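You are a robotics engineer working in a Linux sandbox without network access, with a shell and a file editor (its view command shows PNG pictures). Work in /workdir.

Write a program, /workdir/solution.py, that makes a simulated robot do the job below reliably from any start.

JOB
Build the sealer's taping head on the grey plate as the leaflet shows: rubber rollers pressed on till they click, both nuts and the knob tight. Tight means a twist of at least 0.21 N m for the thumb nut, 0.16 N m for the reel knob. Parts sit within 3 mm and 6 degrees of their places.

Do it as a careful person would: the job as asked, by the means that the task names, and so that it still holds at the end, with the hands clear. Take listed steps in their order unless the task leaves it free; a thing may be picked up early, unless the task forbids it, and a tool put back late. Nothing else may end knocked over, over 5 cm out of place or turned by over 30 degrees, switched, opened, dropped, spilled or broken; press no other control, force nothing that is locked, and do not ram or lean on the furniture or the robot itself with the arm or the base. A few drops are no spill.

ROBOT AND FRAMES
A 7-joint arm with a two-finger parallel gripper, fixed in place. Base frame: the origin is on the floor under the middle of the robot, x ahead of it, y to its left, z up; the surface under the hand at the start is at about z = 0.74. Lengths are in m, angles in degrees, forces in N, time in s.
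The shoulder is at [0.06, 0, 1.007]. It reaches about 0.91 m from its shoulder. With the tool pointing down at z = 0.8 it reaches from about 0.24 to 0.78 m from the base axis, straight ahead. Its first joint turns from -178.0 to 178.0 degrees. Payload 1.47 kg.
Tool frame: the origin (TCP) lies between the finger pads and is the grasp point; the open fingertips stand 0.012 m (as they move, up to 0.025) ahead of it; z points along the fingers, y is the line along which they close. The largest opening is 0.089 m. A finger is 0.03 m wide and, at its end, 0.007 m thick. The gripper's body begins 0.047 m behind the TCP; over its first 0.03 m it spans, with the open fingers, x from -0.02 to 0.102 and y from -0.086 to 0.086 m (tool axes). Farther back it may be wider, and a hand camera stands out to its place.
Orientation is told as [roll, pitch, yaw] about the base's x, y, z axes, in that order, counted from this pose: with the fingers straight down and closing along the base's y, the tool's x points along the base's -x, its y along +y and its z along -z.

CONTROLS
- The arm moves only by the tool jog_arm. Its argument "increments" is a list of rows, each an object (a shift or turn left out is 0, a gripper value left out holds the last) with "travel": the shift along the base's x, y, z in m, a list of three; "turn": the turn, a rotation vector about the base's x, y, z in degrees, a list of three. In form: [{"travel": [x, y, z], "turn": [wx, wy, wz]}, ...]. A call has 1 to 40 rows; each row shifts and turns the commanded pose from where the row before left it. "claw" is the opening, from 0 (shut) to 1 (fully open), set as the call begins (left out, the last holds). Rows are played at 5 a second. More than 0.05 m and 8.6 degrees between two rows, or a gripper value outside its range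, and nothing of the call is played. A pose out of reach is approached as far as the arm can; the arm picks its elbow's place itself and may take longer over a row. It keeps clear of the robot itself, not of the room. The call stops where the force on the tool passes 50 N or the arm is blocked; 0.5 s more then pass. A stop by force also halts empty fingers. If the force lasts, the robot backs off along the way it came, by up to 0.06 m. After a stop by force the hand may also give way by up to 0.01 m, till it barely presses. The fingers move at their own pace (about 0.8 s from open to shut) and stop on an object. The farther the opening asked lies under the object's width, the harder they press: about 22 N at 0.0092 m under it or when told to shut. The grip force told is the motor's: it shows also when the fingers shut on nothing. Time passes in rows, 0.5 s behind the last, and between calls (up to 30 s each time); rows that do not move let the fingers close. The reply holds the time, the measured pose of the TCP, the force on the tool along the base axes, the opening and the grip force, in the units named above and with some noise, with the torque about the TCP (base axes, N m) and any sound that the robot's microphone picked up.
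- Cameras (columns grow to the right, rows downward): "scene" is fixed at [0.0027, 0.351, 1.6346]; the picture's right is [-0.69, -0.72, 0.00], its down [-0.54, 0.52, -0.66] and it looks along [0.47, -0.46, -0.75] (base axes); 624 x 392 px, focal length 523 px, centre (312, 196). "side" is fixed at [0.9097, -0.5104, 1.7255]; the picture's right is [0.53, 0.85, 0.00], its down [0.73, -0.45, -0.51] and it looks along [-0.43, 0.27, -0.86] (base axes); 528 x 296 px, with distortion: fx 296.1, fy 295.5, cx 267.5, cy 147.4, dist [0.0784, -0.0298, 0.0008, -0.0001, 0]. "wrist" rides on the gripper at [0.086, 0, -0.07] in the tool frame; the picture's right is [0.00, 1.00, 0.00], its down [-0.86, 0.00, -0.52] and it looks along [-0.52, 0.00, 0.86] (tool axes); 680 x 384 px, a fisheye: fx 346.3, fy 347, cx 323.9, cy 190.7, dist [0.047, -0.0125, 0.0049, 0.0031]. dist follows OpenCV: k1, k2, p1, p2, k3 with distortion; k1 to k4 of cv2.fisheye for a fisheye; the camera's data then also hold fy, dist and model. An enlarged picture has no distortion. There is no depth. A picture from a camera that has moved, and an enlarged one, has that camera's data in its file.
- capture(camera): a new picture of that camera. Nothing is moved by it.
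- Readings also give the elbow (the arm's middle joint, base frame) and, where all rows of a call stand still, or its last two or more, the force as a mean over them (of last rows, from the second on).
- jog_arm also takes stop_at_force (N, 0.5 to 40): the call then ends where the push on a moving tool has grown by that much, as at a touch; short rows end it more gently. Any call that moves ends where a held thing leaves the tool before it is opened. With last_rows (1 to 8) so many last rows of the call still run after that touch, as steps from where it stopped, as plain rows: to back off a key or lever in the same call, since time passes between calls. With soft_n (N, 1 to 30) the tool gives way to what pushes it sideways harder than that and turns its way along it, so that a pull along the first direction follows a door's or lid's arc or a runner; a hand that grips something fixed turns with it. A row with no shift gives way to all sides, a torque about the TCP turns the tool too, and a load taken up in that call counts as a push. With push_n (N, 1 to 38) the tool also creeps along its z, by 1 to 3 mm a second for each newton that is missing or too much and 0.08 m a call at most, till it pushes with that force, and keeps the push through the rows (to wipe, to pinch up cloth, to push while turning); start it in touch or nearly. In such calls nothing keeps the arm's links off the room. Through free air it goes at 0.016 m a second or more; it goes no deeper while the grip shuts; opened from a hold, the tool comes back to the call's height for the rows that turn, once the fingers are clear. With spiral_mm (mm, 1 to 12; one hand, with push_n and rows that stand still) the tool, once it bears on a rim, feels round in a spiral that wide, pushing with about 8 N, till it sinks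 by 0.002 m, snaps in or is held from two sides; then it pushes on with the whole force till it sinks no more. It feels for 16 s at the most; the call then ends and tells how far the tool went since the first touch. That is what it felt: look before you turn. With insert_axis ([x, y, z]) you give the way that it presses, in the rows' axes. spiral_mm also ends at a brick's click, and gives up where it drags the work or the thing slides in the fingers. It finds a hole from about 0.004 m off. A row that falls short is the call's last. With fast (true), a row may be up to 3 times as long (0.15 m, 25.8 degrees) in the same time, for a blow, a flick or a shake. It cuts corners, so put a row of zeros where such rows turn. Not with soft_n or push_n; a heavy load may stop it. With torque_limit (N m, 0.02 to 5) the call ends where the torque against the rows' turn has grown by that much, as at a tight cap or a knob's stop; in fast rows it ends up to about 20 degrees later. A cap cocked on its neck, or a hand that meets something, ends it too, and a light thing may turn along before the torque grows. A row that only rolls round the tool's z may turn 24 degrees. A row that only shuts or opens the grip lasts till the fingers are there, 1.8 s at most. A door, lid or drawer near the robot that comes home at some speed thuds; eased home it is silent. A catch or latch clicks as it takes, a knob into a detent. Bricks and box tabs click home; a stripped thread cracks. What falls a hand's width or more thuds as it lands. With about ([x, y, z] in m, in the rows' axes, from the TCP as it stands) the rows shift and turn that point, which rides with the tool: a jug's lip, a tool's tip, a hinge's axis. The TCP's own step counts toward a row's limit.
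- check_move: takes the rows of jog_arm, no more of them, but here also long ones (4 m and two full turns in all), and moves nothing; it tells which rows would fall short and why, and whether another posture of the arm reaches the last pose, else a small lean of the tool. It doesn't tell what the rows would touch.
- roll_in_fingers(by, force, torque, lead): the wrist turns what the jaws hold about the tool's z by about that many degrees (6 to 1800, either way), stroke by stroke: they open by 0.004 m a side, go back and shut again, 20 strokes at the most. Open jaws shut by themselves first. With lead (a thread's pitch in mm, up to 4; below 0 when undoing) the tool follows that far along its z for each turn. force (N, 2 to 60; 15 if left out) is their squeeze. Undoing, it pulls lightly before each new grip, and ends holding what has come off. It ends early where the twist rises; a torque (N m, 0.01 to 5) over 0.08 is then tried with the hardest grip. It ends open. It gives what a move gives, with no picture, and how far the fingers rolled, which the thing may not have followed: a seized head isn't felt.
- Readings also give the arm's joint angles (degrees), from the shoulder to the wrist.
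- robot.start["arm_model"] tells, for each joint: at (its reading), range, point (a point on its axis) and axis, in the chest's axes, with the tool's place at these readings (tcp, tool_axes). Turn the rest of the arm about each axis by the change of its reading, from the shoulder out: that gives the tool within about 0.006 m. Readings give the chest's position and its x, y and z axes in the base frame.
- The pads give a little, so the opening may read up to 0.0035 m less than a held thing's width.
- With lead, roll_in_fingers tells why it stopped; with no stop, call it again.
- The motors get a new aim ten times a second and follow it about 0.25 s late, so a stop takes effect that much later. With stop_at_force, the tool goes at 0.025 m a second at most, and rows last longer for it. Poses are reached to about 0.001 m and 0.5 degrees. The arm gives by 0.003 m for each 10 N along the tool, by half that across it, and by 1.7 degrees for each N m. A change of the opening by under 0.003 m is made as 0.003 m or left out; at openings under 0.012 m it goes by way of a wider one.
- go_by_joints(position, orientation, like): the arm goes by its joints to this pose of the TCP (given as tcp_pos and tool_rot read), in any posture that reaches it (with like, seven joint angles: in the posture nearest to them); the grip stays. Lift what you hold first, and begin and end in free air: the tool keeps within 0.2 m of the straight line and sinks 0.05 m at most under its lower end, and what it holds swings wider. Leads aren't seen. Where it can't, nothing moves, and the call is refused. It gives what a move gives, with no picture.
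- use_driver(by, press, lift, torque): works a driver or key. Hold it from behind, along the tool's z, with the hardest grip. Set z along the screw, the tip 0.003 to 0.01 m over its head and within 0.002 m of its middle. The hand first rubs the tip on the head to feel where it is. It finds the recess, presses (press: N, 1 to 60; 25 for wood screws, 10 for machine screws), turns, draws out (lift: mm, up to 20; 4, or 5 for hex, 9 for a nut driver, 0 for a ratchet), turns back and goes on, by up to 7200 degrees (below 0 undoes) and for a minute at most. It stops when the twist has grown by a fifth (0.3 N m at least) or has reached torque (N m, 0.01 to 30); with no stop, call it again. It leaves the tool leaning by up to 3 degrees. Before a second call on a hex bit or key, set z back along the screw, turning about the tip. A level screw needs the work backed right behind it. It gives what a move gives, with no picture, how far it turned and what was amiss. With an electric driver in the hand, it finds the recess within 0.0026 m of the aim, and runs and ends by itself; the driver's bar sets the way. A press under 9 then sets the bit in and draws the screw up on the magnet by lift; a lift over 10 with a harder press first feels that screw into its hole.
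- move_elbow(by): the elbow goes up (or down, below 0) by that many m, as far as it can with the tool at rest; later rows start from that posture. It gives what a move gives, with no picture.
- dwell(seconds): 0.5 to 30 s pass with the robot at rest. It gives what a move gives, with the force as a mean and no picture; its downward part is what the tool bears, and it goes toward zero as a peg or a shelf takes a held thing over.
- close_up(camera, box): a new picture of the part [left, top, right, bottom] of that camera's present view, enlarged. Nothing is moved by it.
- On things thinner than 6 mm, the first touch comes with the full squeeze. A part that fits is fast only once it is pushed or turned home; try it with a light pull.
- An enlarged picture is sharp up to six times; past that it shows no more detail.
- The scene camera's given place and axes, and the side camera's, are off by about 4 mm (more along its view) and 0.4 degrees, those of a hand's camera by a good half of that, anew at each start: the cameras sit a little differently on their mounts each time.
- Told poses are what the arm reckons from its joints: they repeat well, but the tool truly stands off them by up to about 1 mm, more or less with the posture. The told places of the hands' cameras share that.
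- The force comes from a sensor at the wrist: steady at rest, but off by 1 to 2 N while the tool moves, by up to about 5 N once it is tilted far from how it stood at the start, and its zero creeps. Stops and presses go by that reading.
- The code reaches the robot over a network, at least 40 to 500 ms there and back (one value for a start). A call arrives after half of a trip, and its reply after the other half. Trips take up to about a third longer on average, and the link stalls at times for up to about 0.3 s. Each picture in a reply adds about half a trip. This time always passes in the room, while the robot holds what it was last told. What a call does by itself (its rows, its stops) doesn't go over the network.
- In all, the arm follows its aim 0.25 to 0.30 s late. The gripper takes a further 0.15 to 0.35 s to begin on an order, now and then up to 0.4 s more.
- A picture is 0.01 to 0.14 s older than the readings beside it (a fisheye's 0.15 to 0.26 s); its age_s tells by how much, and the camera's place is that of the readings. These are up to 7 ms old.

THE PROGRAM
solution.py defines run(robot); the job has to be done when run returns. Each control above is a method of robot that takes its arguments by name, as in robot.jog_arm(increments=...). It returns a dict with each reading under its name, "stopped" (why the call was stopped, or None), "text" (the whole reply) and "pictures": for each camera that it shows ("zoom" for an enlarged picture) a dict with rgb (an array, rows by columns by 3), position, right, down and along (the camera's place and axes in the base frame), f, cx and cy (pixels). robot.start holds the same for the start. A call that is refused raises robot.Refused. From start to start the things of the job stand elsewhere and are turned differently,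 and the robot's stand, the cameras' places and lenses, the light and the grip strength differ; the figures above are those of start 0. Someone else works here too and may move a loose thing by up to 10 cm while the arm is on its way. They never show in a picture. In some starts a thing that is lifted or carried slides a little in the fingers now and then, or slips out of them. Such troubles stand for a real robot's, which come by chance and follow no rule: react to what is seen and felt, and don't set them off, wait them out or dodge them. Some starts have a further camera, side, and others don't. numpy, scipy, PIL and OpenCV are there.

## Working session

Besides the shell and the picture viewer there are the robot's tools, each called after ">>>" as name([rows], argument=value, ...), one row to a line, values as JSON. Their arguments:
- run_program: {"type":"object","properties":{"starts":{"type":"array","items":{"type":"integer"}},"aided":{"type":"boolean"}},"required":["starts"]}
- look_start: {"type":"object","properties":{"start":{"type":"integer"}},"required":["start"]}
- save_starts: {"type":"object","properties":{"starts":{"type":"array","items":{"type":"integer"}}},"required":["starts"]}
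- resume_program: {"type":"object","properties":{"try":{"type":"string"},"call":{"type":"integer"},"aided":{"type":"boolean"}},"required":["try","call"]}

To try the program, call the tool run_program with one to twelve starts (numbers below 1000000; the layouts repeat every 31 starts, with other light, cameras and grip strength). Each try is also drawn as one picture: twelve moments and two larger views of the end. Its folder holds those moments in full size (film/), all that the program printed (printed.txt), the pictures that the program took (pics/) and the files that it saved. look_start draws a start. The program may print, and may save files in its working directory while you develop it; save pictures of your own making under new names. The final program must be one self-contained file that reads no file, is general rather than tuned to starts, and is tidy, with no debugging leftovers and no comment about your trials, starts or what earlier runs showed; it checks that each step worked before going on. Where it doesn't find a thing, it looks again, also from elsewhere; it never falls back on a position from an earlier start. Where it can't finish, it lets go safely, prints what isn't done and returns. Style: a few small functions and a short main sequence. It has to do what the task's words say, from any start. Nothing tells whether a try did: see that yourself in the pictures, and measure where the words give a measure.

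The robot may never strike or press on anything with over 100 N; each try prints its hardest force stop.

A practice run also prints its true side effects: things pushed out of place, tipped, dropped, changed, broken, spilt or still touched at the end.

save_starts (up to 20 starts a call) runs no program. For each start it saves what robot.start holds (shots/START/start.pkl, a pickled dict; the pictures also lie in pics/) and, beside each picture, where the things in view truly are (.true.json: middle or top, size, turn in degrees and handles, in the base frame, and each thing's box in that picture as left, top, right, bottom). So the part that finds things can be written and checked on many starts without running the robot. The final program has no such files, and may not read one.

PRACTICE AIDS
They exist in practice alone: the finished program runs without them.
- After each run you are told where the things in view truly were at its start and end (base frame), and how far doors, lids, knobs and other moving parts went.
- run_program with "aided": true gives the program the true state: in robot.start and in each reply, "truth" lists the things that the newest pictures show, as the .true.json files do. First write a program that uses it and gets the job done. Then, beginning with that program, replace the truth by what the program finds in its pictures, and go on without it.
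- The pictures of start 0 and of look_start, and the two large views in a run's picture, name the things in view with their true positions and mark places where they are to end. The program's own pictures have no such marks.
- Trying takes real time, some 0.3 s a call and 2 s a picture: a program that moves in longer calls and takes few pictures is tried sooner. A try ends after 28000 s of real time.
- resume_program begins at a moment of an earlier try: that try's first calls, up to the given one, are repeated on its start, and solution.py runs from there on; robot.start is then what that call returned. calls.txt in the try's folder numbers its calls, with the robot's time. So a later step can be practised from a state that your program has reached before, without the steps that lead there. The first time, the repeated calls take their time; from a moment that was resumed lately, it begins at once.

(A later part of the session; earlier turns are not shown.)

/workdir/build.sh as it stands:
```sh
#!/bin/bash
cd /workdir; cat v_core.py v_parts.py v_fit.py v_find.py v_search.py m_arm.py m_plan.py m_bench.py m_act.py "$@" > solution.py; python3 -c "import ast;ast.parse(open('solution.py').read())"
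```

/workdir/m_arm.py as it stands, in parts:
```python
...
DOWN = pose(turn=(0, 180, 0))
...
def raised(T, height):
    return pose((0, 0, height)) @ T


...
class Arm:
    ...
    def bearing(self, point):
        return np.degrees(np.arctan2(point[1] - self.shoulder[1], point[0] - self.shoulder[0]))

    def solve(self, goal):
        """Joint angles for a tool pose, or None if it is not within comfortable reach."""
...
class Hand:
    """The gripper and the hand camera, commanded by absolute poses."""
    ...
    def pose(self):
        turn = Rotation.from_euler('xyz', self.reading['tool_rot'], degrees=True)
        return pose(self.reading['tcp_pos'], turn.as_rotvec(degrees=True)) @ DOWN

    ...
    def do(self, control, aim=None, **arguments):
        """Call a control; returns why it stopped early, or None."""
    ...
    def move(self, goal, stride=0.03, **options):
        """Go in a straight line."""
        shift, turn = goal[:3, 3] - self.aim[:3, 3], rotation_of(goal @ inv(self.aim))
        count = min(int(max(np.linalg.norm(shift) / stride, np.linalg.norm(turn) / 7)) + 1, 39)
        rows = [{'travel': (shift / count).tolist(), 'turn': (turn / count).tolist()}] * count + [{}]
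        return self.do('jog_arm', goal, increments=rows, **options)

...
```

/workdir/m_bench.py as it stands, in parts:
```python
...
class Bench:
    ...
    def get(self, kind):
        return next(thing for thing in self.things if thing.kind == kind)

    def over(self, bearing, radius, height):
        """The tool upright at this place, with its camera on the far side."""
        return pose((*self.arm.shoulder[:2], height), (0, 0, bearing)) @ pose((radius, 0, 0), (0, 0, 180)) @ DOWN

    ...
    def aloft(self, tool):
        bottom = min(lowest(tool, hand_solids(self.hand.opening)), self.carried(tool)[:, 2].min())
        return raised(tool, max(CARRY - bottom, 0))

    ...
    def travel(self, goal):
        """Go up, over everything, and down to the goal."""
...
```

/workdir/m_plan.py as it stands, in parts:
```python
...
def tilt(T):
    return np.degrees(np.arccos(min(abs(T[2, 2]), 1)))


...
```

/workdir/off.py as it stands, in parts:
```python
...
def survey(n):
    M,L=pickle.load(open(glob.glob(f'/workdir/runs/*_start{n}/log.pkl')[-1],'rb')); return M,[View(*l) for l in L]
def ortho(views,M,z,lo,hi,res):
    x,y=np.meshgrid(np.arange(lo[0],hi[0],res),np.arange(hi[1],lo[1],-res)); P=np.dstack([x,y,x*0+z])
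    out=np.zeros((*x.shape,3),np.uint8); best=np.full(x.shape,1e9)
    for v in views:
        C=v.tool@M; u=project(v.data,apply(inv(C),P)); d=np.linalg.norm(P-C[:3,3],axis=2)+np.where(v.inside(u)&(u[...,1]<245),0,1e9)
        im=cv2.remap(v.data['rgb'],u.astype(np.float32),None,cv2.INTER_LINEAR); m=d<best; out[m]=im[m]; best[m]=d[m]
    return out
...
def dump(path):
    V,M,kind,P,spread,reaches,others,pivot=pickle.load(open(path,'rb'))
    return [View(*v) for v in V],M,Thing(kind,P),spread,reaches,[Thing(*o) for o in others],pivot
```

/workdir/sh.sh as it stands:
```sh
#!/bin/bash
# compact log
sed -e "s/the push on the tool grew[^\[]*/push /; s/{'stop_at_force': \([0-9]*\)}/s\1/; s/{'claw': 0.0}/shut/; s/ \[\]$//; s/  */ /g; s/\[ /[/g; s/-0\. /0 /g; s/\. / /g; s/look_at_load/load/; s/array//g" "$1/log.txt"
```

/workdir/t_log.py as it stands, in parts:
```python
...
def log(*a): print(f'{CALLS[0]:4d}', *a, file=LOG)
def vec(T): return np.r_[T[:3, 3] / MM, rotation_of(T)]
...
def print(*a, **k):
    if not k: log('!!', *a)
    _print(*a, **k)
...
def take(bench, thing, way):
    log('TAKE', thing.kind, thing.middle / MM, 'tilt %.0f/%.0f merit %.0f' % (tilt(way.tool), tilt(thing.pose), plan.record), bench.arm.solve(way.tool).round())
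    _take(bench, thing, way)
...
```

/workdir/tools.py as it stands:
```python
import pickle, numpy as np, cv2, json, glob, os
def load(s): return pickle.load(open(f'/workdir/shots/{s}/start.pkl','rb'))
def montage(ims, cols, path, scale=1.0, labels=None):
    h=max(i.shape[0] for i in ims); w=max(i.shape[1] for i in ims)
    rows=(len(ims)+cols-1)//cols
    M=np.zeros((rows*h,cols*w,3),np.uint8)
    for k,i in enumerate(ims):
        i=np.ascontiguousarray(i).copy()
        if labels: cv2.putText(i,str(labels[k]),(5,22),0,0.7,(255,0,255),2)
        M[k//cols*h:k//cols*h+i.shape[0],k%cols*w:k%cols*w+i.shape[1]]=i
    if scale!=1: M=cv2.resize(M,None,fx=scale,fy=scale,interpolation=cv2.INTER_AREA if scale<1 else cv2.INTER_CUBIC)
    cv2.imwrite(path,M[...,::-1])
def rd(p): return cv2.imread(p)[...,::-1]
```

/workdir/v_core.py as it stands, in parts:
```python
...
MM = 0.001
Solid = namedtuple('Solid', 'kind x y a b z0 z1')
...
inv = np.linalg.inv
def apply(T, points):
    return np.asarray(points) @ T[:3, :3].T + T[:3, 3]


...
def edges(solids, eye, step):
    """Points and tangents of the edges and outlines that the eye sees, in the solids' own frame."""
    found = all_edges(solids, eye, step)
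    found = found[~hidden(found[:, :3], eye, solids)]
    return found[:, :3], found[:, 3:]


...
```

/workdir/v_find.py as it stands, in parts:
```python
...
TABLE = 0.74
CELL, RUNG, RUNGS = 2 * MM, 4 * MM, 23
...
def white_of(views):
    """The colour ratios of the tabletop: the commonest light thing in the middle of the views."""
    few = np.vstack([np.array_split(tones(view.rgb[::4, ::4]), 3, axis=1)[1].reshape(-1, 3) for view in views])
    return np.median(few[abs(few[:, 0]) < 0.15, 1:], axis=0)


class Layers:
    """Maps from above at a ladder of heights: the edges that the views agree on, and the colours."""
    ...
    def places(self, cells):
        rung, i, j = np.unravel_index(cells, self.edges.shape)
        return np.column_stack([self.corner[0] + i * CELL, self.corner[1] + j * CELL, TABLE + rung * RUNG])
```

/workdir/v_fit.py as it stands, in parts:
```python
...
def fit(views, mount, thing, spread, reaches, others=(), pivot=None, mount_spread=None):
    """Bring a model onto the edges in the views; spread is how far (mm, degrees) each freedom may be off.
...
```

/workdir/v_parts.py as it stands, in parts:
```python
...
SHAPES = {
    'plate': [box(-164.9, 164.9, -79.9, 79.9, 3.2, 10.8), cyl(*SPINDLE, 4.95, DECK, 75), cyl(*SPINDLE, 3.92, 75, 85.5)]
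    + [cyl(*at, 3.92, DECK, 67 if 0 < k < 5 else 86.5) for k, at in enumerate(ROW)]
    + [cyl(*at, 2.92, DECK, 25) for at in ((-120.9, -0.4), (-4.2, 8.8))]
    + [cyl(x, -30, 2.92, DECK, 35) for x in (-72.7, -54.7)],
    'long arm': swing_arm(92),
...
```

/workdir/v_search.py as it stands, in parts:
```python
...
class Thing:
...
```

>>> run_program(starts=[94])

```text
start 94: the program ran to its end; ended at 35 s after 16 calls; force stops 0; side effects: none; picture: runs/020_start94/film.png
truly, at the start (base frame, m): taping head plate middle [0.475, 0.295, 0.784], turned -49.0 degrees; long swing arm middle [0.157, 0.563, 0.77], turned 126.0 degrees; short swing arm middle [0.123, 0.457, 0.77], turned 124.0 degrees; knurled roller middle [0.262, 0.473, 0.767], turned 148.0 degrees; guide roller middle [0.334, 0.546, 0.775], turned -81.0 degrees; spacer tube middle [0.576, 0.391, 0.769], turned 117.0 degrees; spacer tube middle [0.191, 0.421, 0.769], turned -45.0 degrees; wiping brush middle [0.271, 0.406, 0.764], turned -124.0 degrees; cover plate middle [0.399, 0.17, 0.748], turned -42.0 degrees; reel hub middle [0.763, 0.298, 0.772], turned -45.0 degrees; parcel tape roll middle [0.667, 0.054, 0.764], turned -59.0 degrees; rubber roller middle [0.455, 0.551, 0.757], turned -80.0 degrees; rubber roller middle [0.06, 0.535, 0.757], turned 9.0 degrees; thumb nut middle [0.835, -0.039, 0.747], turned 124.0 degrees; thumb nut middle [0.723, 0.166, 0.747], turned -6.0 degrees; reel knob middle [0.753, -0.027, 0.75], turned 84.0 degrees
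truly, at the end (base frame, m): taping head plate middle [0.475, 0.295, 0.784], turned -49.0 degrees; long swing arm middle [0.157, 0.563, 0.77], turned 126.0 degrees; short swing arm middle [0.123, 0.457, 0.77], turned 124.0 degrees; knurled roller middle [0.262, 0.473, 0.767], turned 148.0 degrees; guide roller middle [0.334, 0.546, 0.775], turned -81.0 degrees; spacer tube middle [0.576, 0.391, 0.769], turned 117.0 degrees; spacer tube middle [0.191, 0.421, 0.769], turned -45.0 degrees; wiping brush middle [0.271, 0.406, 0.764], turned -124.0 degrees; cover plate middle [0.399, 0.17, 0.748], turned -42.0 degrees; reel hub middle [0.763, 0.298, 0.772], turned -45.0 degrees; parcel tape roll middle [0.667, 0.054, 0.764], turned -59.0 degrees; rubber roller middle [0.455, 0.551, 0.757], turned -80.0 degrees; rubber roller middle [0.06, 0.535, 0.757], turned 9.0 degrees; thumb nut middle [0.835, -0.039, 0.747], turned 124.0 degrees; thumb nut middle [0.723, 0.166, 0.747], turned -6.0 degrees; reel knob middle [0.753, -0.027, 0.75], turned 84.0 degrees
```

```bash
cd /workdir; cat runs/020_start94/log.txt | sed 's/  */ /g; s/\[ /[/g' | cut -c1-260; python3 -c "
from tools import *
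print(load(1)['arm_model']['range'])"
```

```text
leave ok [85.4 -4.4 4.2 118.1 0.2 66.5 -0.2]
a0 ok [79.4 10.2 2. 152.7 -21.2 -33.8 7.5]
 back ok [85.7 -4.5 3.9 118.2 0.3 66.3 0. ]
leave ok [85.7 -4.4 3.8 118.1 0.3 66.3 0. ]
a0.02 ok [78.5 6.1 2. 152.5 -25.1 -30.1 11.2]
 back ok [83.3 -4.7 6.3 118.3 0.4 66.3 -0.2]
leave ok [83.3 -4.6 6.3 118.2 0.4 66.3 -0.2]
a0.05 ok [74.4 0.5 4.1 151.1 -35.4 -24.6 20.9]
 back ok [80.2 -4.6 9.2 118.2 0.9 66.3 -0.7]
a ok [82.3 10.1 -1.1 152.5 -21.9 -33.5 8.4]
[83.8 18.9 -1.4 151.5 -17.1 -41. 4. ]
[81.4 10. 0. 152.6 -21.5 -33.5 8. ]
 back ok [83.5 -4.7 6. 118.3 0.5 66.3 -0.4]
jog [83.5 -4.6 6. 118.2 0.5 66.3 -0.5] None
top ok [86.1 53.1 2.1 48.4 -3.1 113.2 -2.4]
[[-175.0, 175.0], [-116.0, 118.0], [-175.0, 175.0], [-3.0, 181.0], [-175.0, 175.0], [-95.0, 178.0], [-175.0, 175.0]]
```

```bash
cd /workdir; python3 - <<'E'
import pickle,numpy as np
open('t_e7.py','w').write('''
RESUME = %r
def attempt(b, name, T, like=True):
    h = b.hand
    try:
        angles = Rotation.from_matrix((T @ DOWN)[:3, :3]).as_euler('xyz', degrees=True)
        k = dict(like=b.arm.solve(T).tolist()) if like else {}
        h.do('go_by_joints', T, position=T[:3, 3].tolist(), orientation=angles.tolist(), **k); log(name, 'ok', h.reading['joint angles']); return True
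    except Trouble as e: log(name, e, h.reading['joint angles'], vec(T), b.arm.solve(T))
def set_down(b, goal):
    h = b.hand; a = h.aim; log(vec(a), h.reading['joint angles'])
    leave = b.over(b.arm.bearing(a[:3, 3]), 0.45, TABLE + 0.25)
    _fly = Hand.fly
    def fly(s, g, q):
        log('fly', vec(g), q); _fly(s, g, q)
    Hand.fly = fly
    try: b.travel(raised(goal @ inv(b.held), 0.04)); log('travel ok')
    except Trouble as e:
        log(e)
        attempt(b, 'leave', leave) or attempt(b, 'nolike', leave, False) or attempt(b, 'up', raised(a, .05))
        h.move(leave); log('jog', h.reading['joint angles'], h.reading['stopped'])
        attempt(b, 'top', b.aloft(raised(goal @ inv(b.held), 0.04)))
    raise KeyError
''' % open('runs/018_start94/state0374.pkl','rb').read())
E
./build.sh t_log.py t_e7.py
```

```text
(no output)
```

>>> run_program(starts=[94])

```text
start 94: the program ran to its end; ended at 45 s after 23 calls; force stops 0; side effects: head black roller is still touched; picture: runs/021_start94/film.png
truly, at the start (base frame, m): taping head plate middle [0.475, 0.295, 0.784], turned -49.0 degrees; long swing arm middle [0.157, 0.563, 0.77], turned 126.0 degrees; short swing arm middle [0.123, 0.457, 0.77], turned 124.0 degrees; knurled roller middle [0.262, 0.473, 0.767], turned 148.0 degrees; guide roller middle [0.334, 0.546, 0.775], turned -81.0 degrees; spacer tube middle [0.576, 0.391, 0.769], turned 117.0 degrees; spacer tube middle [0.191, 0.421, 0.769], turned -45.0 degrees; wiping brush middle [0.271, 0.406, 0.764], turned -124.0 degrees; cover plate middle [0.399, 0.17, 0.748], turned -42.0 degrees; reel hub middle [0.763, 0.298, 0.772], turned -45.0 degrees; parcel tape roll middle [0.667, 0.054, 0.764], turned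 -59.0 degrees; rubber roller middle [0.455, 0.551, 0.757], turned -80.0 degrees; rubber roller middle [0.06, 0.535, 0.757], turned 9.0 degrees; thumb nut middle [0.835, -0.039, 0.747], turned 124.0 degrees; thumb nut middle [0.723, 0.166, 0.747], turned -6.0 degrees; reel knob middle [0.753, -0.027, 0.75], turned 84.0 degrees
truly, at the end (base frame, m): taping head plate middle [0.475, 0.295, 0.784], turned -49.0 degrees; long swing arm middle [0.157, 0.563, 0.77], turned 126.0 degrees; short swing arm middle [0.123, 0.455, 0.77], turned 124.0 degrees; knurled roller middle [0.262, 0.473, 0.767], turned 148.0 degrees; guide roller middle [0.334, 0.546, 0.775], turned -81.0 degrees; spacer tube middle [0.576, 0.391, 0.769], turned 117.0 degrees; spacer tube middle [0.191, 0.421, 0.769], turned -45.0 degrees; wiping brush middle [0.271, 0.406, 0.764], turned -124.0 degrees; cover plate middle [0.399, 0.17, 0.748], turned -42.0 degrees; reel hub middle [0.763, 0.298, 0.772], turned -45.0 degrees; parcel tape roll middle [0.667, 0.054, 0.764], turned -59.0 degrees; rubber roller middle [0.455, 0.551, 0.757], turned -80.0 degrees; rubber roller middle [0.096, 0.531, 0.806], turned -89.0 degrees; thumb nut middle [0.835, -0.039, 0.747], turned 124.0 degrees; thumb nut middle [0.723, 0.166, 0.747], turned -6.0 degrees; reel knob middle [0.753, -0.027, 0.75], turned 84.0 degrees
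trouble: stopped in row 3: the force on the tool changed by as much as was asked; the commanded pose now lies on the row's line, as far along as the tool got
CRASH
```

```bash
cd /workdir; ./sh.sh runs/021_start94 | cut -c1-260 | head -20
```

```text
 0 STEP black roller clock 0 wall 0 cpu 0
 0 TAKE black roller [60.6 532.6 756 ] tilt 50/85 merit 45 [84 37 0 146 -13 -53 -1.]
 4 fit confirm black roller [-0.5 0.4 2 3.6 0.4 0.2] 0.95 
 6 jog_ s6 F [-1.1 0.3 1.5] z 56.4 w 50.0 g 0 stopped in row 3: the force on the tool changed by as much as was aske
 6 !! trouble: stopped in row 3: the force on the tool changed by as much as was asked; the commanded pose now lies on the row's line, as far along as the tool got
 8 STEP black roller clock 18 wall 12 cpu 3
 8 TAKE black roller [60.1 532.9 758 ] tilt 31/89 merit 42 [91 58 0 61 -3 92 -5.]
 13 fit confirm black roller [0.3 1.4 -0.9 0.8 0.1 0 ] 1.00 
 16 fit confirm black roller [-0.5 -0.3 0.3 -0.2 0 0 ] 0.99 
 19 jog_ shut F [0.4 -0.4 -0.9] z 29.4 w 34.0 g 28 
 20 [57.6 552.3 884.1 102.6 116 -27.9] [90.5, 50.6, 2.2, 54.9, -4.2, 104.8, -4.5]
 20 fly [58.1 449.9 990 127 127.6 0 ] [90.2 -4.5 0 118.2 0 66.4 0 ]
 21 fly [95 517.9 897.9 -90.9 -90.6 -52.4] [82 14.9 0 153.9 -9.1 -48.9 2.1]
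 23 travel ok
 23 Traceback (most recent call last):
 File "solution.py", line 1200, in run
 _run(robot)
 ~~~~^^^^^^^
 File "solution.py", line 1112, in run
 while left and keep_trying(bench, lambda: fit_part(bench, left[0]), 9):
```

```bash
cd /workdir; cat > solution.py <<'E'
import numpy as np
def run(robot):
    F = open('log.txt', 'w', buffering=1); r = robot.start
    print(r['tcp_pos'], r['tool_rot'], r['joint angles'], r['elbow'], r['force'], file=F)
    def attempt(name, p, o, like=None):
        try:
            k = dict(like=like) if like else {}
            r = robot.go_by_joints(position=list(p), orientation=list(o), **k); print(name, 'ok', r['joint angles'], file=F); return True
        except robot.Refused as e: print(name, e, file=F)
    p, o, q = r['tcp_pos'], r['tool_rot'], r['joint angles']
    L = ([.063, .45, .99], [0, 0, -90.3])
    if attempt('leave', *L, [89.66, -4.53, 0, 118.2, 0, 66.34, 0]) or attempt('nolike', *L): return
    attempt('same', p, o, q); attempt('same+1cm', [p[0], p[1], p[2] + .01], o, q); attempt('same out', [p[0], p[1] + .03, p[2]], o, q)
    for k in range(4):
        r = robot.jog_arm(increments=[{'travel': [0, 0, .01], 'turn': [-5, 0, 0]}] * 2); print(r['joint angles'], r['stopped'], r['tool_rot'], file=F)
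        if attempt('leave', *L, [89.66, -4.53, 0, 118.2, 0, 66.34, 0]): break
E
```

```text
(no output)
```

>>> resume_program(try="runs/018_start94", call=387)

```text
start 94: the program ran to its end; ended at 652 s after 2 calls; force stops 0; side effects: head black roller is still touched; picture: runs/022_start94/film.png
truly, at the start (base frame, m): taping head plate middle [0.475, 0.295, 0.784], turned -49.0 degrees; long swing arm middle [0.157, 0.563, 0.77], turned 126.0 degrees; short swing arm middle [0.123, 0.457, 0.77], turned 124.0 degrees; knurled roller middle [0.262, 0.473, 0.767], turned 148.0 degrees; guide roller middle [0.334, 0.546, 0.775], turned -81.0 degrees; spacer tube middle [0.576, 0.391, 0.769], turned 117.0 degrees; spacer tube middle [0.191, 0.421, 0.769], turned -45.0 degrees; wiping brush middle [0.271, 0.406, 0.764], turned -124.0 degrees; cover plate middle [0.399, 0.17, 0.748], turned -42.0 degrees; reel hub middle [0.763, 0.298, 0.772], turned -45.0 degrees; parcel tape roll middle [0.667, 0.054, 0.764], turned -59.0 degrees; rubber roller middle [0.455, 0.551, 0.757], turned -80.0 degrees; rubber roller middle [0.06, 0.535, 0.757], turned 9.0 degrees; thumb nut middle [0.835, -0.039, 0.747], turned 124.0 degrees; thumb nut middle [0.723, 0.166, 0.747], turned -6.0 degrees; reel knob middle [0.753, -0.027, 0.75], turned 84.0 degrees
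truly, at the end (base frame, m): taping head plate middle [0.475, 0.295, 0.784], turned -49.0 degrees; long swing arm middle [0.396, 0.386, 0.782], turned -147.0 degrees; short swing arm middle [0.48, 0.303, 0.782], turned -127.0 degrees; knurled roller middle [0.457, 0.385, 0.779], turned -112.0 degrees; guide roller middle [0.479, 0.359, 0.779], turned 20.0 degrees; spacer tube middle [0.413, 0.436, 0.781], turned 127.0 degrees; spacer tube middle [0.523, 0.307, 0.781], turned -170.0 degrees; wiping brush middle [0.271, 0.406, 0.764], turned -124.0 degrees; cover plate middle [0.468, 0.373, 0.818], turned 131.0 degrees; reel hub middle [0.763, 0.298, 0.772], turned -45.0 degrees; parcel tape roll middle [0.667, 0.054, 0.764], turned -59.0 degrees; rubber roller middle [0.358, 0.361, 0.784], turned -104.0 degrees; rubber roller middle [0.063, 0.456, 0.965], turned 91.0 degrees; thumb nut middle [0.523, 0.307, 0.828], turned -176.0 degrees; thumb nut middle [0.412, 0.436, 0.828], turned 48.0 degrees; reel knob middle [0.753, -0.027, 0.75], turned 84.0 degrees
```

```bash
cd /workdir; cat runs/022_*/log.txt | cut -c1-260
```

```text
[0.0628, 0.51, 0.881] [-0.1, 55.1, -83.3] [82.0, 14.0, -0.2, 153.9, -18.1, -43.4, 4.7] [0.0771, 0.1201, 1.279] [-1.1, -0.1, 0.9]
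leave it found no way there; nothing moved
nolike ok [72.0, -4.7, 16.9, 118.1, 1.6, 66.6, -1.3]
```

```bash
cd /workdir
cat > tmp/t1.py <<'E'
import sys; sys.path.insert(0,'/workdir')
from off import *
def find_table(layers,size=(0.7,1.2)):
    cells=np.flatnonzero(layers.seen); spots=layers.places(cells)[:,:2]; edges=layers.edges.take(cells); found=[]
    for yaw in np.arange(-30,75,.5):
        score,middle=0,[]
        for angle,length in zip(np.radians([yaw,yaw+90]),size):
            along=spots@[np.cos(angle),np.sin(angle)]
            profile=np.bincount(((along+1.5)/(2*CELL)).astype(int),-(edges*np.exp(-2j*angle)).real,750)
            k=round(length/(2*CELL)); pairs=profile[:-k]+profile[k:]
            score+=pairs.max(); middle.append((pairs.argmax()+.5)*2*CELL-1.5+length/2)
        found.append((score,yaw,*middle))
    return max(found)
ims=[]
S=[(n,)+survey(n) for n in (63,65,68,70,71,73,77,81)]
for n,M,V in S:
    L=Layers(V,M,white_of(V)); s,yaw,x,y=find_table(L); print(n,round(s),yaw,round(x,3),round(y,3))
    res=.005; im=ortho(V,M,TABLE,(-.3,-1.05),(1.2,1.15),res)
    T=pose(turn=(0,0,yaw))@pose((x,y,0)); c=apply(T,[(-.35,-.6,0),(.35,-.6,0),(.35,.6,0),(-.35,.6,0)])
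    cv2.polylines(im,[np.int32(np.c_[(c[:,0]+.3)/res,(1.15-c[:,1])/res])],True,(255,0,0),1); ims.append(im)
montage(ims,4,'tmp/t1.png')
E
time python3 tmp/t1.py
```

```text
63 2434 45.0 0.7 -0.118
65 2689 0.0 0.6 -0.21
68 2658 0.0 0.548 -0.218
70 1947 45.5 0.0 -0.122
71 2121 45.0 0.652 -0.222
73 2134 0.0 0.6 -0.122
77 2311 45.0 0.652 -0.262
81 2316 45.0 0.648 -0.218
real	0m43.010s
user	0m53.881s
sys	0m3.775s
```

View /workdir/tmp/t1.png

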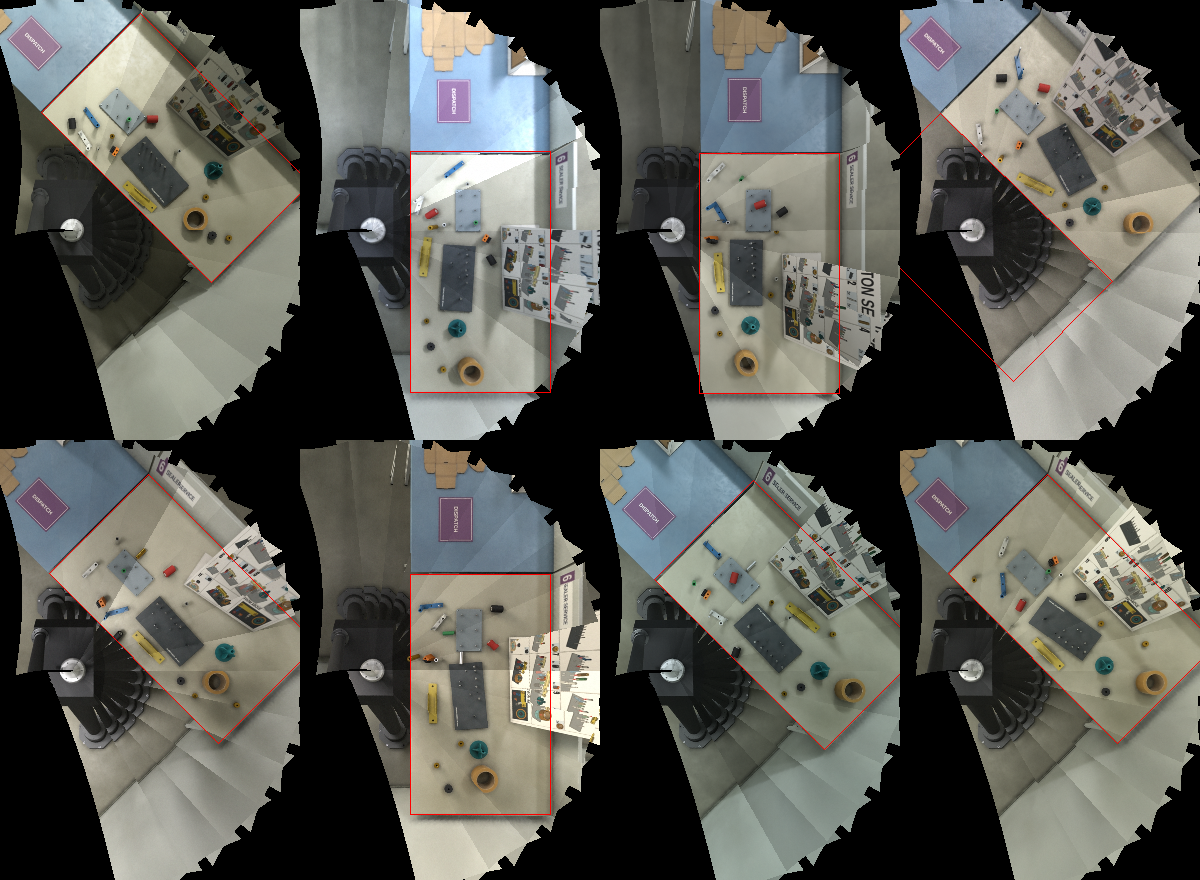

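```bash
cd /workdir; sed 's/  */ /g; s/the force on the tool changed[^\[]*//' runs/018_start101/log.txt | awk '$1>=434 && $1<=441' | cut -c1-200; sed 's/  */ /g; s/the force on the tool changed[^\[]*//' runs/018_start94/log.txt | awk '$1>=369 && $1<=374' | cut -c1-220;  sed 's/  */ /g; s/the force on the tool changed[^\[]*//' runs/017_start0/log.txt | grep -B1 "heard\|roll_\|roll " | cut -c1-230 | head -30; sed -n 434,441p runs/018_start101/calls.txt; python3 -c "
from tools import *
fs=['runs/018_start101/f0549_look_at_load_knob.jpg','runs/018_start101/f0249_look_at_load_nut.jpg','runs/018_start101/f0441_check_seat_black.jpg']+glob.glob('runs/017_start0/f*check_seat_knob.jpg')+glob.glob('runs/017_start0/f*check_seat_nut.jpg')[:1]+glob.glob('runs/017_start0/f*confirm_knob.jpg')[:1]
montage([cv2.resize(rd(f),(440,440)) for f in fs],3,'tmp/m.png')"
```

```text
 434 jog_ {'stop_at_force': 10} F [-0.8 0.3 0. ] z 119.5 w 33.6 g 28 stopped in row 4: []
 441 fit check_seat black roller [-1.2 0.1 -0.8 -0. 0.1 0. ] 0.98 
 441 STEP brush clock 941 wall 1123 cpu 74
 441 TAKE brush [300.1 429.3 764.2] tilt 0/0 merit 51 [ 62. 20. 0. 124. -0. 37. -99.]
 370 jog_ {'stop_at_force': 10} F [-0.4 -0.7 0.8] z 69.2 w 34.0 g 28 stopped in row 13: []
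 374 fit check_seat red roller [1.1 1.2 0.3 0.1 0.3 0. ] 1.00 
 374 STEP black roller clock 627 wall 812 cpu 79
 374 TAKE black roller [ 60.6 532.6 756. ] tilt 50/85 merit 45 [ 84. 37. 0. 146. -13. -53. -1.]
 222 jog_ {'stop_at_force': 10} F [0.1 0.2 1.1] z 108.6 w 27.9 g 22 stopped in row 4: []
 223 roll {} F [0.3 0.3 0.3] z 104.2 w 41.6 g 0 ['mean force: [0.18, 0.48, 0.36]', 'fingers rolled: 1040.0', 'strokes: 7']
 224 roll {} F [-0.5 0.2 0.3] z 101.1 w 41.6 g 0 ['mean force: [-0.44, 0.25, 0.37]', 'fingers rolled: 900.0', 'strokes: 6']
 225 roll {} F [0. 0.3 0.3] z 99.9 w 42.0 g 0 the twist at the wrist rose to the torque asked for ['mean force: [-0.04, 0.24, 0.22]', 'fingers rolled: 260.0', 'strokes: 4']
--
 264 jog_ {'stop_at_force': 10} F [-0.1 0.6 0.5] z 109.0 w 27.5 g 22 stopped in row 5: []
 265 roll {} F [-0.1 0.2 0.3] z 106.1 w 42.0 g 0 ['mean force: [-0.08, 0.29, 0.23]', 'fingers rolled: 1090.0', 'strokes: 7']
 266 roll {} F [ 0.3 0.2 -0.4] z 104.1 w 42.0 g 0 ['mean force: [0.03, 0.19, -0.22]', 'fingers rolled: 910.0', 'strokes: 6']
 267 roll {} F [-0.3 0.4 -0.3] z 103.7 w 42.0 g 0 the twist at the wrist rose to the torque asked for ['mean force: [-0.24, 0.25, -0.35]', 'fingers rolled: 183.0', 'strokes: 4']
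--
 308 jog_ {'stop_at_force': 10} F [-0.5 0.1 1. ] z 70.5 w 34.1 g 22 stopped in row 13: []
 309 jog_ {'stop_at_force': 32} F [-7.1 1.9 18.4] z 66.3 w 34.1 g 22 ['heard: snap']
--
 373 jog_ {'stop_at_force': 10} F [-0.3 0.3 0.9] z 70.2 w 33.7 g 22 stopped in row 13: []
 374 jog_ {'stop_at_force': 32} F [-9.5 4.5 24.5] z 68.7 w 33.7 g 22 ['heard: snap']
--
 477 jog_ {'stop_at_force': 10} F [-0.2 -0.1 0.8] z 112.4 w 39.6 g 22 stopped in row 4: []
 478 roll {} F [-0.3 0.5 0. ] z 109.4 w 58.7 g 0 ['mean force: [-0.34, 0.62, 0.02]', 'fingers rolled: 1060.0', 'strokes: 7']
 479 roll {} F [-0.1 0.4 0.5] z 107.3 w 58.7 g 0 ['mean force: [-0.16, 0.28, 0.38]', 'fingers rolled: 930.0', 'strokes: 6']
 480 roll {} F [-0.3 0.4 0. ] z 107.4 w 59.6 g 0 the twist at the wrist rose to the torque asked for ['mean force: [-0.17, 0.43, 0.1]', 'fingers rolled: 134.0', 'strokes: 3']
434 926.9 s jog_arm
435 928.3 s jog_arm
436 929.7 s jog_arm
437 933.4 s jog_arm
438 935.8 s jog_arm
439 939.3 s jog_arm
440 940.9 s jog_arm
441 941.4 s close_up
```

View /workdir/tmp/m.png

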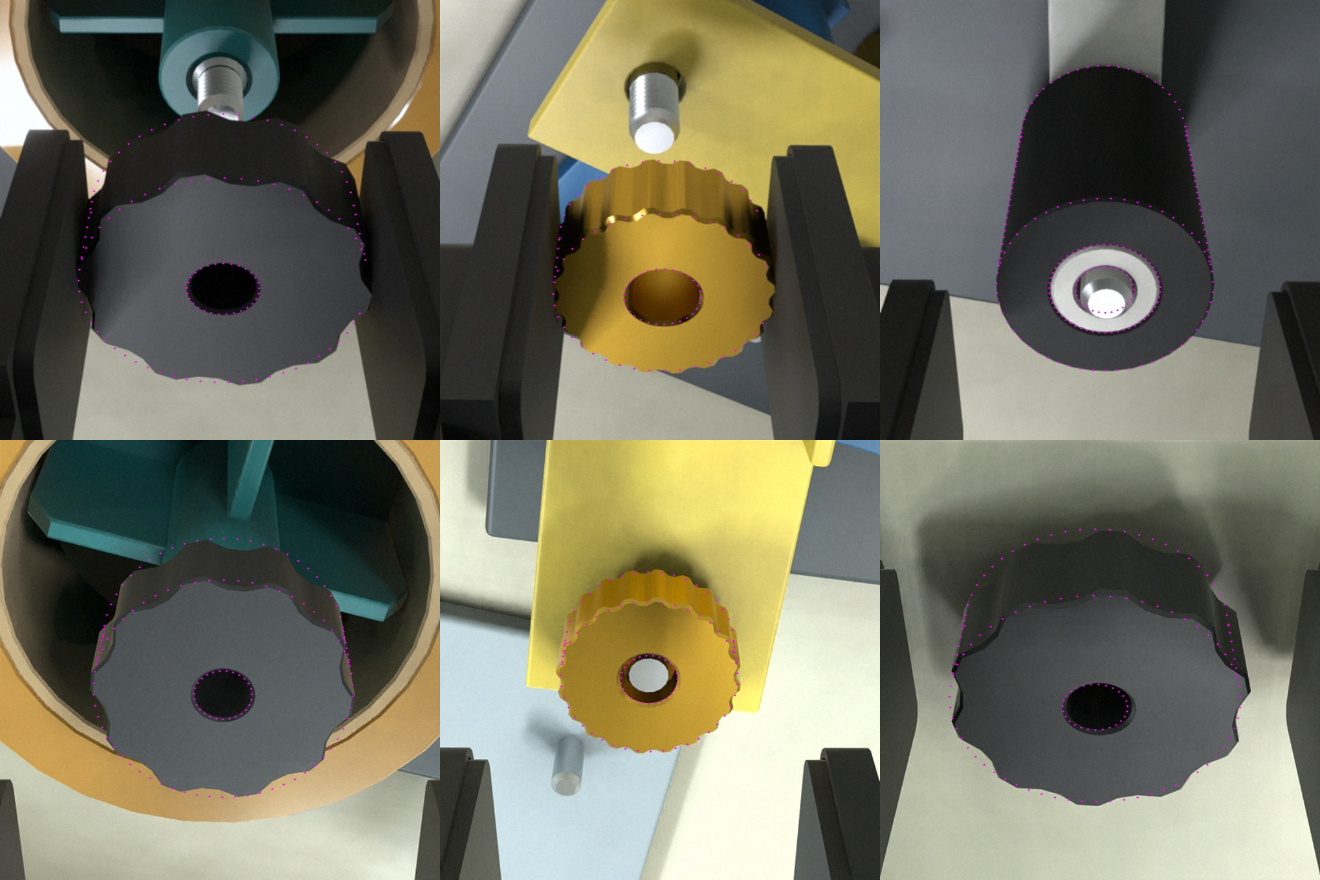

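```bash
cd /workdir
cat > solution.py <<'E'
import numpy as np
def run(robot):
    F = open('log.txt', 'w', buffering=1)
    def rep(n, r): print(n, r['tcp_pos'], r['force'], r['torque'], r['gripper_width'], r['joint angles'][6], (r['stopped'] or '')[:60], r.get('heard'), r.get('fingers rolled'), file=F); return r
    rep('start', robot.start)
    rep('turn', robot.jog_arm(increments=[{'turn': [0, 0, -150 / 22], 'travel': [0, 0, -.0005 / 22]}] * 22 + [{}], torque_limit=0.1))
    r = rep('pull', robot.jog_arm(increments=[{'travel': [0, 0, .001]}] * 5 + [{}], stop_at_force=4))
    robot.close_up(camera='wrist', box=[200, 80, 450, 330])
    if r['stopped']:
        rep('back', robot.jog_arm(increments=[{'travel': [0, 0, -.001]}] + [{}]))
        for k in range(4):
            if rep('roll', robot.roll_in_fingers(by=1800, force=20, torque=.32, lead=1.25))['stopped']: break
E
```

```text
(no output)
```

>>> resume_program(try="runs/018_start101", call=271)

```text
start 101: the program ran to its end; ended at 594 s after 3 calls; force stops 0; side effects: head nut2 is still touched; picture: runs/023_start101/film.png
truly, at the start (base frame, m): taping head plate middle [0.533, 0.352, 0.784], turned -61.0 degrees; long swing arm middle [0.292, 0.811, 0.77], turned 100.0 degrees; short swing arm middle [0.098, 0.489, 0.77], turned 98.0 degrees; knurled roller middle [0.211, 0.369, 0.767], turned -172.0 degrees; guide roller middle [0.184, 0.59, 0.767], turned -40.0 degrees; spacer tube middle [0.115, 0.398, 0.769], turned 150.0 degrees; spacer tube middle [0.372, 0.612, 0.777], turned -14.0 degrees; wiping brush middle [0.3, 0.429, 0.764], turned 70.0 degrees; cover plate middle [0.378, 0.23, 0.748], turned 153.0 degrees; reel hub middle [0.659, 0.118, 0.772],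 turned 144.0 degrees; parcel tape roll middle [0.868, 0.032, 0.764], turned -53.0 degrees; rubber roller middle [0.413, 0.702, 0.757], turned -100.0 degrees; rubber roller middle [0.206, 0.752, 0.757], turned -89.0 degrees; thumb nut middle [0.72, 0.211, 0.747], turned -114.0 degrees; thumb nut middle [0.525, 0.127, 0.747], turned -163.0 degrees; reel knob middle [0.549, 0.037, 0.75], turned -137.0 degrees
truly, at the end (base frame, m): taping head plate middle [0.533, 0.352, 0.784], turned -61.0 degrees; long swing arm middle [0.475, 0.459, 0.782], turned -161.0 degrees; short swing arm middle [0.539, 0.361, 0.782], turned -139.0 degrees; knurled roller middle [0.534, 0.444, 0.779], turned -143.0 degrees; guide roller middle [0.55, 0.415, 0.779], turned -27.0 degrees; spacer tube middle [0.584, 0.355, 0.781], turned 149.0 degrees; spacer tube middle [0.502, 0.504, 0.781], turned 60.0 degrees; wiping brush middle [0.3, 0.429, 0.764], turned 70.0 degrees; cover plate middle [0.543, 0.429, 0.818], turned -61.0 degrees; reel hub middle [0.659, 0.118, 0.772], turned 144.0 degrees; parcel tape roll middle [0.868, 0.032, 0.764], turned -53.0 degrees; rubber roller middle [0.413, 0.702, 0.757], turned -100.0 degrees; rubber roller middle [0.206, 0.752, 0.757], turned -89.0 degrees; thumb nut middle [0.501, 0.504, 0.828], turned -71.0 degrees; thumb nut middle [0.585, 0.357, 0.839], turned 91.0 degrees; reel knob middle [0.549, 0.037, 0.75], turned -137.0 degrees
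```

>>> resume_program(try="runs/018_start101", call=251)

```text
start 101: the program ran to its end; ended at 791 s after 8 calls; force stops 0; side effects: none; picture: runs/024_start101/film.png
truly, at the start (base frame, m): taping head plate middle [0.533, 0.352, 0.784], turned -61.0 degrees; long swing arm middle [0.292, 0.811, 0.77], turned 100.0 degrees; short swing arm middle [0.098, 0.489, 0.77], turned 98.0 degrees; knurled roller middle [0.211, 0.369, 0.767], turned -172.0 degrees; guide roller middle [0.184, 0.59, 0.767], turned -40.0 degrees; spacer tube middle [0.115, 0.398, 0.769], turned 150.0 degrees; spacer tube middle [0.372, 0.612, 0.777], turned -14.0 degrees; wiping brush middle [0.3, 0.429, 0.764], turned 70.0 degrees; cover plate middle [0.378, 0.23, 0.748], turned 153.0 degrees; reel hub middle [0.659, 0.118, 0.772], turned 144.0 degrees; parcel tape roll middle [0.868, 0.032, 0.764], turned -53.0 degrees; rubber roller middle [0.413, 0.702, 0.757], turned -100.0 degrees; rubber roller middle [0.206, 0.752, 0.757], turned -89.0 degrees; thumb nut middle [0.72, 0.211, 0.747], turned -114.0 degrees; thumb nut middle [0.525, 0.127, 0.747], turned -163.0 degrees; reel knob middle [0.549, 0.037, 0.75], turned -137.0 degrees
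truly, at the end (base frame, m): taping head plate middle [0.533, 0.352, 0.784], turned -61.0 degrees; long swing arm middle [0.475, 0.459, 0.782], turned -161.0 degrees; short swing arm middle [0.539, 0.361, 0.782], turned -139.0 degrees; knurled roller middle [0.535, 0.445, 0.779], turned -143.0 degrees; guide roller middle [0.55, 0.415, 0.779], turned -27.0 degrees; spacer tube middle [0.583, 0.355, 0.781], turned 149.0 degrees; spacer tube middle [0.502, 0.504, 0.781], turned 59.0 degrees; wiping brush middle [0.3, 0.429, 0.764], turned 70.0 degrees; cover plate middle [0.543, 0.429, 0.818], turned -61.0 degrees; reel hub middle [0.659, 0.118, 0.772], turned 144.0 degrees; parcel tape roll middle [0.868, 0.032, 0.764], turned -53.0 degrees; rubber roller middle [0.413, 0.702, 0.757], turned -100.0 degrees; rubber roller middle [0.206, 0.752, 0.757], turned -89.0 degrees; thumb nut middle [0.502, 0.504, 0.822], turned -86.0 degrees; thumb nut middle [0.525, 0.127, 0.747], turned -163.0 degrees; reel knob middle [0.549, 0.037, 0.75], turned -137.0 degrees
```

```bash
cd /workdir; cat runs/023_*/log.txt runs/024_*/log.txt | cut -c1-260
```

```text
start [0.5838, 0.3563, 0.8525] [0.1, 0.7, -0.6] [-0.1, 0.0, -0.01] 0.0279 -24.1 stopped in row 5: the force on the tool changed by as much a None None
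turn [0.5841, 0.3561, 0.8542] [-0.2, 0.6, 2.6] [-0.11, -0.12, 0.0] 0.0279 115.3  None None
pull [0.5844, 0.3558, 0.8579] [-0.7, 0.4, -0.5] [-0.05, -0.1, -0.01] 0.0279 115.3  None None
start [0.5007, 0.504, 0.8479] [-0.4, 0.9, 0.9] [-0.09, -0.07, 0.02] 0.0279 -9.5 stopped in row 6: the force on the tool changed by as much a None None
turn [0.5004, 0.5038, 0.8475] [-2.9, -0.9, 0.6] [-0.06, -0.1, 0.01] 0.0279 130.5  None None
pull [0.5004, 0.5038, 0.8475] [-1.7, 0.1, -0.9] [-0.05, -0.05, 0.0] 0.0279 130.4 stopped in row 4: the force on the tool changed by as much a None None
back [0.5003, 0.5037, 0.8475] [-1.3, -0.2, 2.2] [-0.03, -0.09, 0.0] 0.0279 130.5  None None
roll [0.5, 0.5036, 0.8467] [-0.3, 0.7, 0.0] [-0.1, -0.05, -0.01] 0.042 162.9  None 930.0
roll [0.5002, 0.5038, 0.8445] [-0.7, 0.6, 0.4] [-0.08, -0.1, 0.01] 0.042 164.2  None 900.0
roll [0.5011, 0.5037, 0.8451] [-0.2, 1.0, 0.0] [-0.14, -0.04, 0.0] 0.042 51.1  None 418.0
roll [0.5003, 0.5041, 0.8447] [-0.6, 0.7, 0.9] [-0.09, -0.09, 0.0] 0.0428 95.1 it turns too hard, or the strokes slip, at about 0.30 N m None 389.0
```

```bash
cd /workdir
cat > tmp/h2.py <<'E'
import sys; sys.path.insert(0,'/workdir')
from off import *
rng=np.random.default_rng(0); rows=[]
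for f in sorted(glob.glob('runs/018*/f*look_at_load*.pkl')):
    V,M,t,sp,re,ot,pv=dump(f)
    def both(t):
        a=fit(V,M,t,sp,re,pivot=pv); b=max((fit(V,M,Thing(t.kind,pv@pose((0,0,dz*MM),(0,ry,0))@inv(pv)@t.pose),(3,.5,4,.5,6,1),(7,4,2.5,1.5,1,.8),pivot=pv) for dz,ry in ((0,0),(6,0),(3,9),(3,-9))),key=lambda r:r[2])
        return a,b
    a,b=both(t); d=lambda P,Q: vec(inv(pv)@P@inv(Q)@pv)[[0,2,4]].round(1)
    real=b[2]>a[2]+.08
    # a made-up slide: the part is really lower and turned, against what is believed
    dz,ry=rng.uniform(1,10),rng.normal(0,5); t2=Thing(t.kind,inv(pv@pose((0,0,dz*MM),(0,ry,0))@inv(pv))@a[0]); a2,b2=both(t2)
    pick=b2 if b2[2]>a2[2]+.08 else a2; e=(pick[0]-a[0])[:3,3]/MM
    rows.append((t.kind,np.hypot(*e[:2])))
    if real or np.hypot(*e[:2])>1.3: print(f[9:17],f.split('/')[-1][:5],t.kind,'%.2f %.2f'%(a[2],b[2]),d(b[0],t.pose),'REAL' if real else '','| slide %.0f %.0f: %.2f %.2f'%(dz,ry,a2[2],b2[2]),e.round(1))
print(len(rows),np.percentile([r[1] for r in rows],[50,80,90]))
E
time python3 tmp/h2.py
```

```text
start101 f0249 nut 0.60 0.61 [-0.6 -2.2  0.1]  | slide 9 -2: 0.12 0.63 [1.2 1.7 2. ]
start101 f0269 nut 0.64 0.58 [-0.5 -1.7  0.2]  | slide 4 5: 0.41 0.58 [1.  1.4 1.6]
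start101 f0414 black roller 0.23 0.81 [ 0.6  0.2 -9.4] REAL | slide 7 1: 0.25 0.79 [-2.4 -6.1  0.7]
start101 f0432 black roller 0.73 0.81 [-1.9  0.1  0.4] REAL | slide 7 -1: 0.20 0.80 [ 0.  -0.  -0.2]
start101 f0511 tape 0.49 0.86 [-2.7  0.8  0.1] REAL | slide 5 -1: 0.27 0.52 [-4.2  0.2 -1. ]
start101 f0549 knob 0.30 0.48 [ 0.9 -2.6  0.3] REAL | slide 6 8: 0.12 0.48 [2.3 1.1 2.4]
start104 f0199 guide roller 0.79 1.00 [ 0.4 -2.  -2.2] REAL | slide 2 7: 0.49 1.00 [ 0.9 -1.5  0.1]
start108 f0093 short arm 0.19 0.86 [ 0.9  5.4 -6. ] REAL | slide 5 3: 0.15 0.87 [-2.2  0.9 -5.2]
start108 f0145 short arm 0.53 0.88 [ 1.4  1.8 -3.1] REAL | slide 3 -3: 0.34 0.88 [-1.3  0.3 -1.6]
start94/ f0266 nut 0.65 0.65 [ 0.8 -1.1 -0.3]  | slide 7 3: 0.17 0.65 [0.3 1.4 1.4]
start94/ f0310 nut 0.60 0.63 [ 0.7 -1.7  0.9]  | slide 2 6: 0.45 0.62 [1.1 1.3 1.8]
start94/ f0328 nut 0.62 0.59 [ 1.5 -1.2  0.4]  | slide 9 8: 0.12 0.57 [1.5 0.5 1.6]
48 [0.17 1.39 1.83]
real	0m44.440s
user	0m44.185s
sys	0m0.183s
```

```bash
cd /workdir; cat > tmp/h3.py <<'E'
import sys; sys.path.insert(0,'/workdir')
from off import *
import collections
res=collections.defaultdict(list)
for d in ['runs/017_start0']+sorted(glob.glob('runs/018*')):
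    fs=sorted(glob.glob(d+'/f*confirm*.pkl'))
    for f,g in zip(fs,fs[1:]):
        if int(g.split('/')[-1][1:5])-int(f.split('/')[-1][1:5])!=3: continue
        V,M,t,*_=dump(f); V2,_,t2,*_=dump(g)
        if tilt(t2.pose)>3 or t.kind in('cover','tape','brush'): continue
        k=t.kind; S=SHAPES[k]; h=[s for s in S if s.kind=='hole'][0]
        P=fit(V+V2,M,t2,(3,3,3,.05,.05,1),(3,2,1.5,1),)[0]
        SHAPES['x']=[Solid('hole',0,0,h.a,h.a,h.z1-1e-5,h.z1)]
        Q=fit(V+V2,M,Thing('x',P),(3,3,3,.01,.01,.01),(1.5,1,1,.7))[0]
        res[k].append((d[-3:].strip('t'),round((P[2,3]-t2.pose[2,3])/MM,1),round((Q[2,3]-t2.pose[2,3])/MM,1)))
for k,v in res.items(): print(k,*[f'{a}:{b}/{c}' for a,b,c in v])
E
python3 tmp/h3.py
```

```text
long arm rt0:-0.2/0.2 101:-1.9/-3.4 101:-1.1/0.6 104:-0.7/-0.9 108:0.0/0.2 94:-0.5/0.2
short arm rt0:-0.3/-0.5 101:-0.6/0.3 104:-0.4/-0.5 108:-0.3/-0.3 108:-0.1/0.1 94:0.2/0.5
knurled roller rt0:0.9/0.3 101:0.4/-0.1 104:-0.0/-0.7 108:0.7/0.2 94:0.3/0.2
guide roller rt0:-0.0/-0.2 101:-0.5/-0.8 104:-0.2/-0.4 108:0.1/0.0 108:0.0/-0.1 94:0.0/-0.0
spacer rt0:0.6/0.9 rt0:-0.1/-0.1 101:-0.5/-0.6 101:0.3/0.4 104:-0.4/-0.4 108:0.1/0.2 94:-0.3/-0.0 94:2.4/2.8
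nut rt0:0.3/0.2 rt0:0.5/0.9 rt0:0.5/0.5 101:-0.2/-0.2 101:-0.5/-0.5 94:-0.2/0.1 94:-3.4/-8.1 94:1.1/0.8 94:1.9/2.0
red roller rt0:0.6/0.5 101:-0.4/-0.9 94:0.2/0.4
black roller rt0:0.0/-0.1 rt0:0.4/1.0 101:-0.3/-0.4 101:-0.2/-0.5
hub rt0:0.2/0.4 101:-0.3/-0.9
knob rt0:1.0/0.3 101:1.7/-0.7
```

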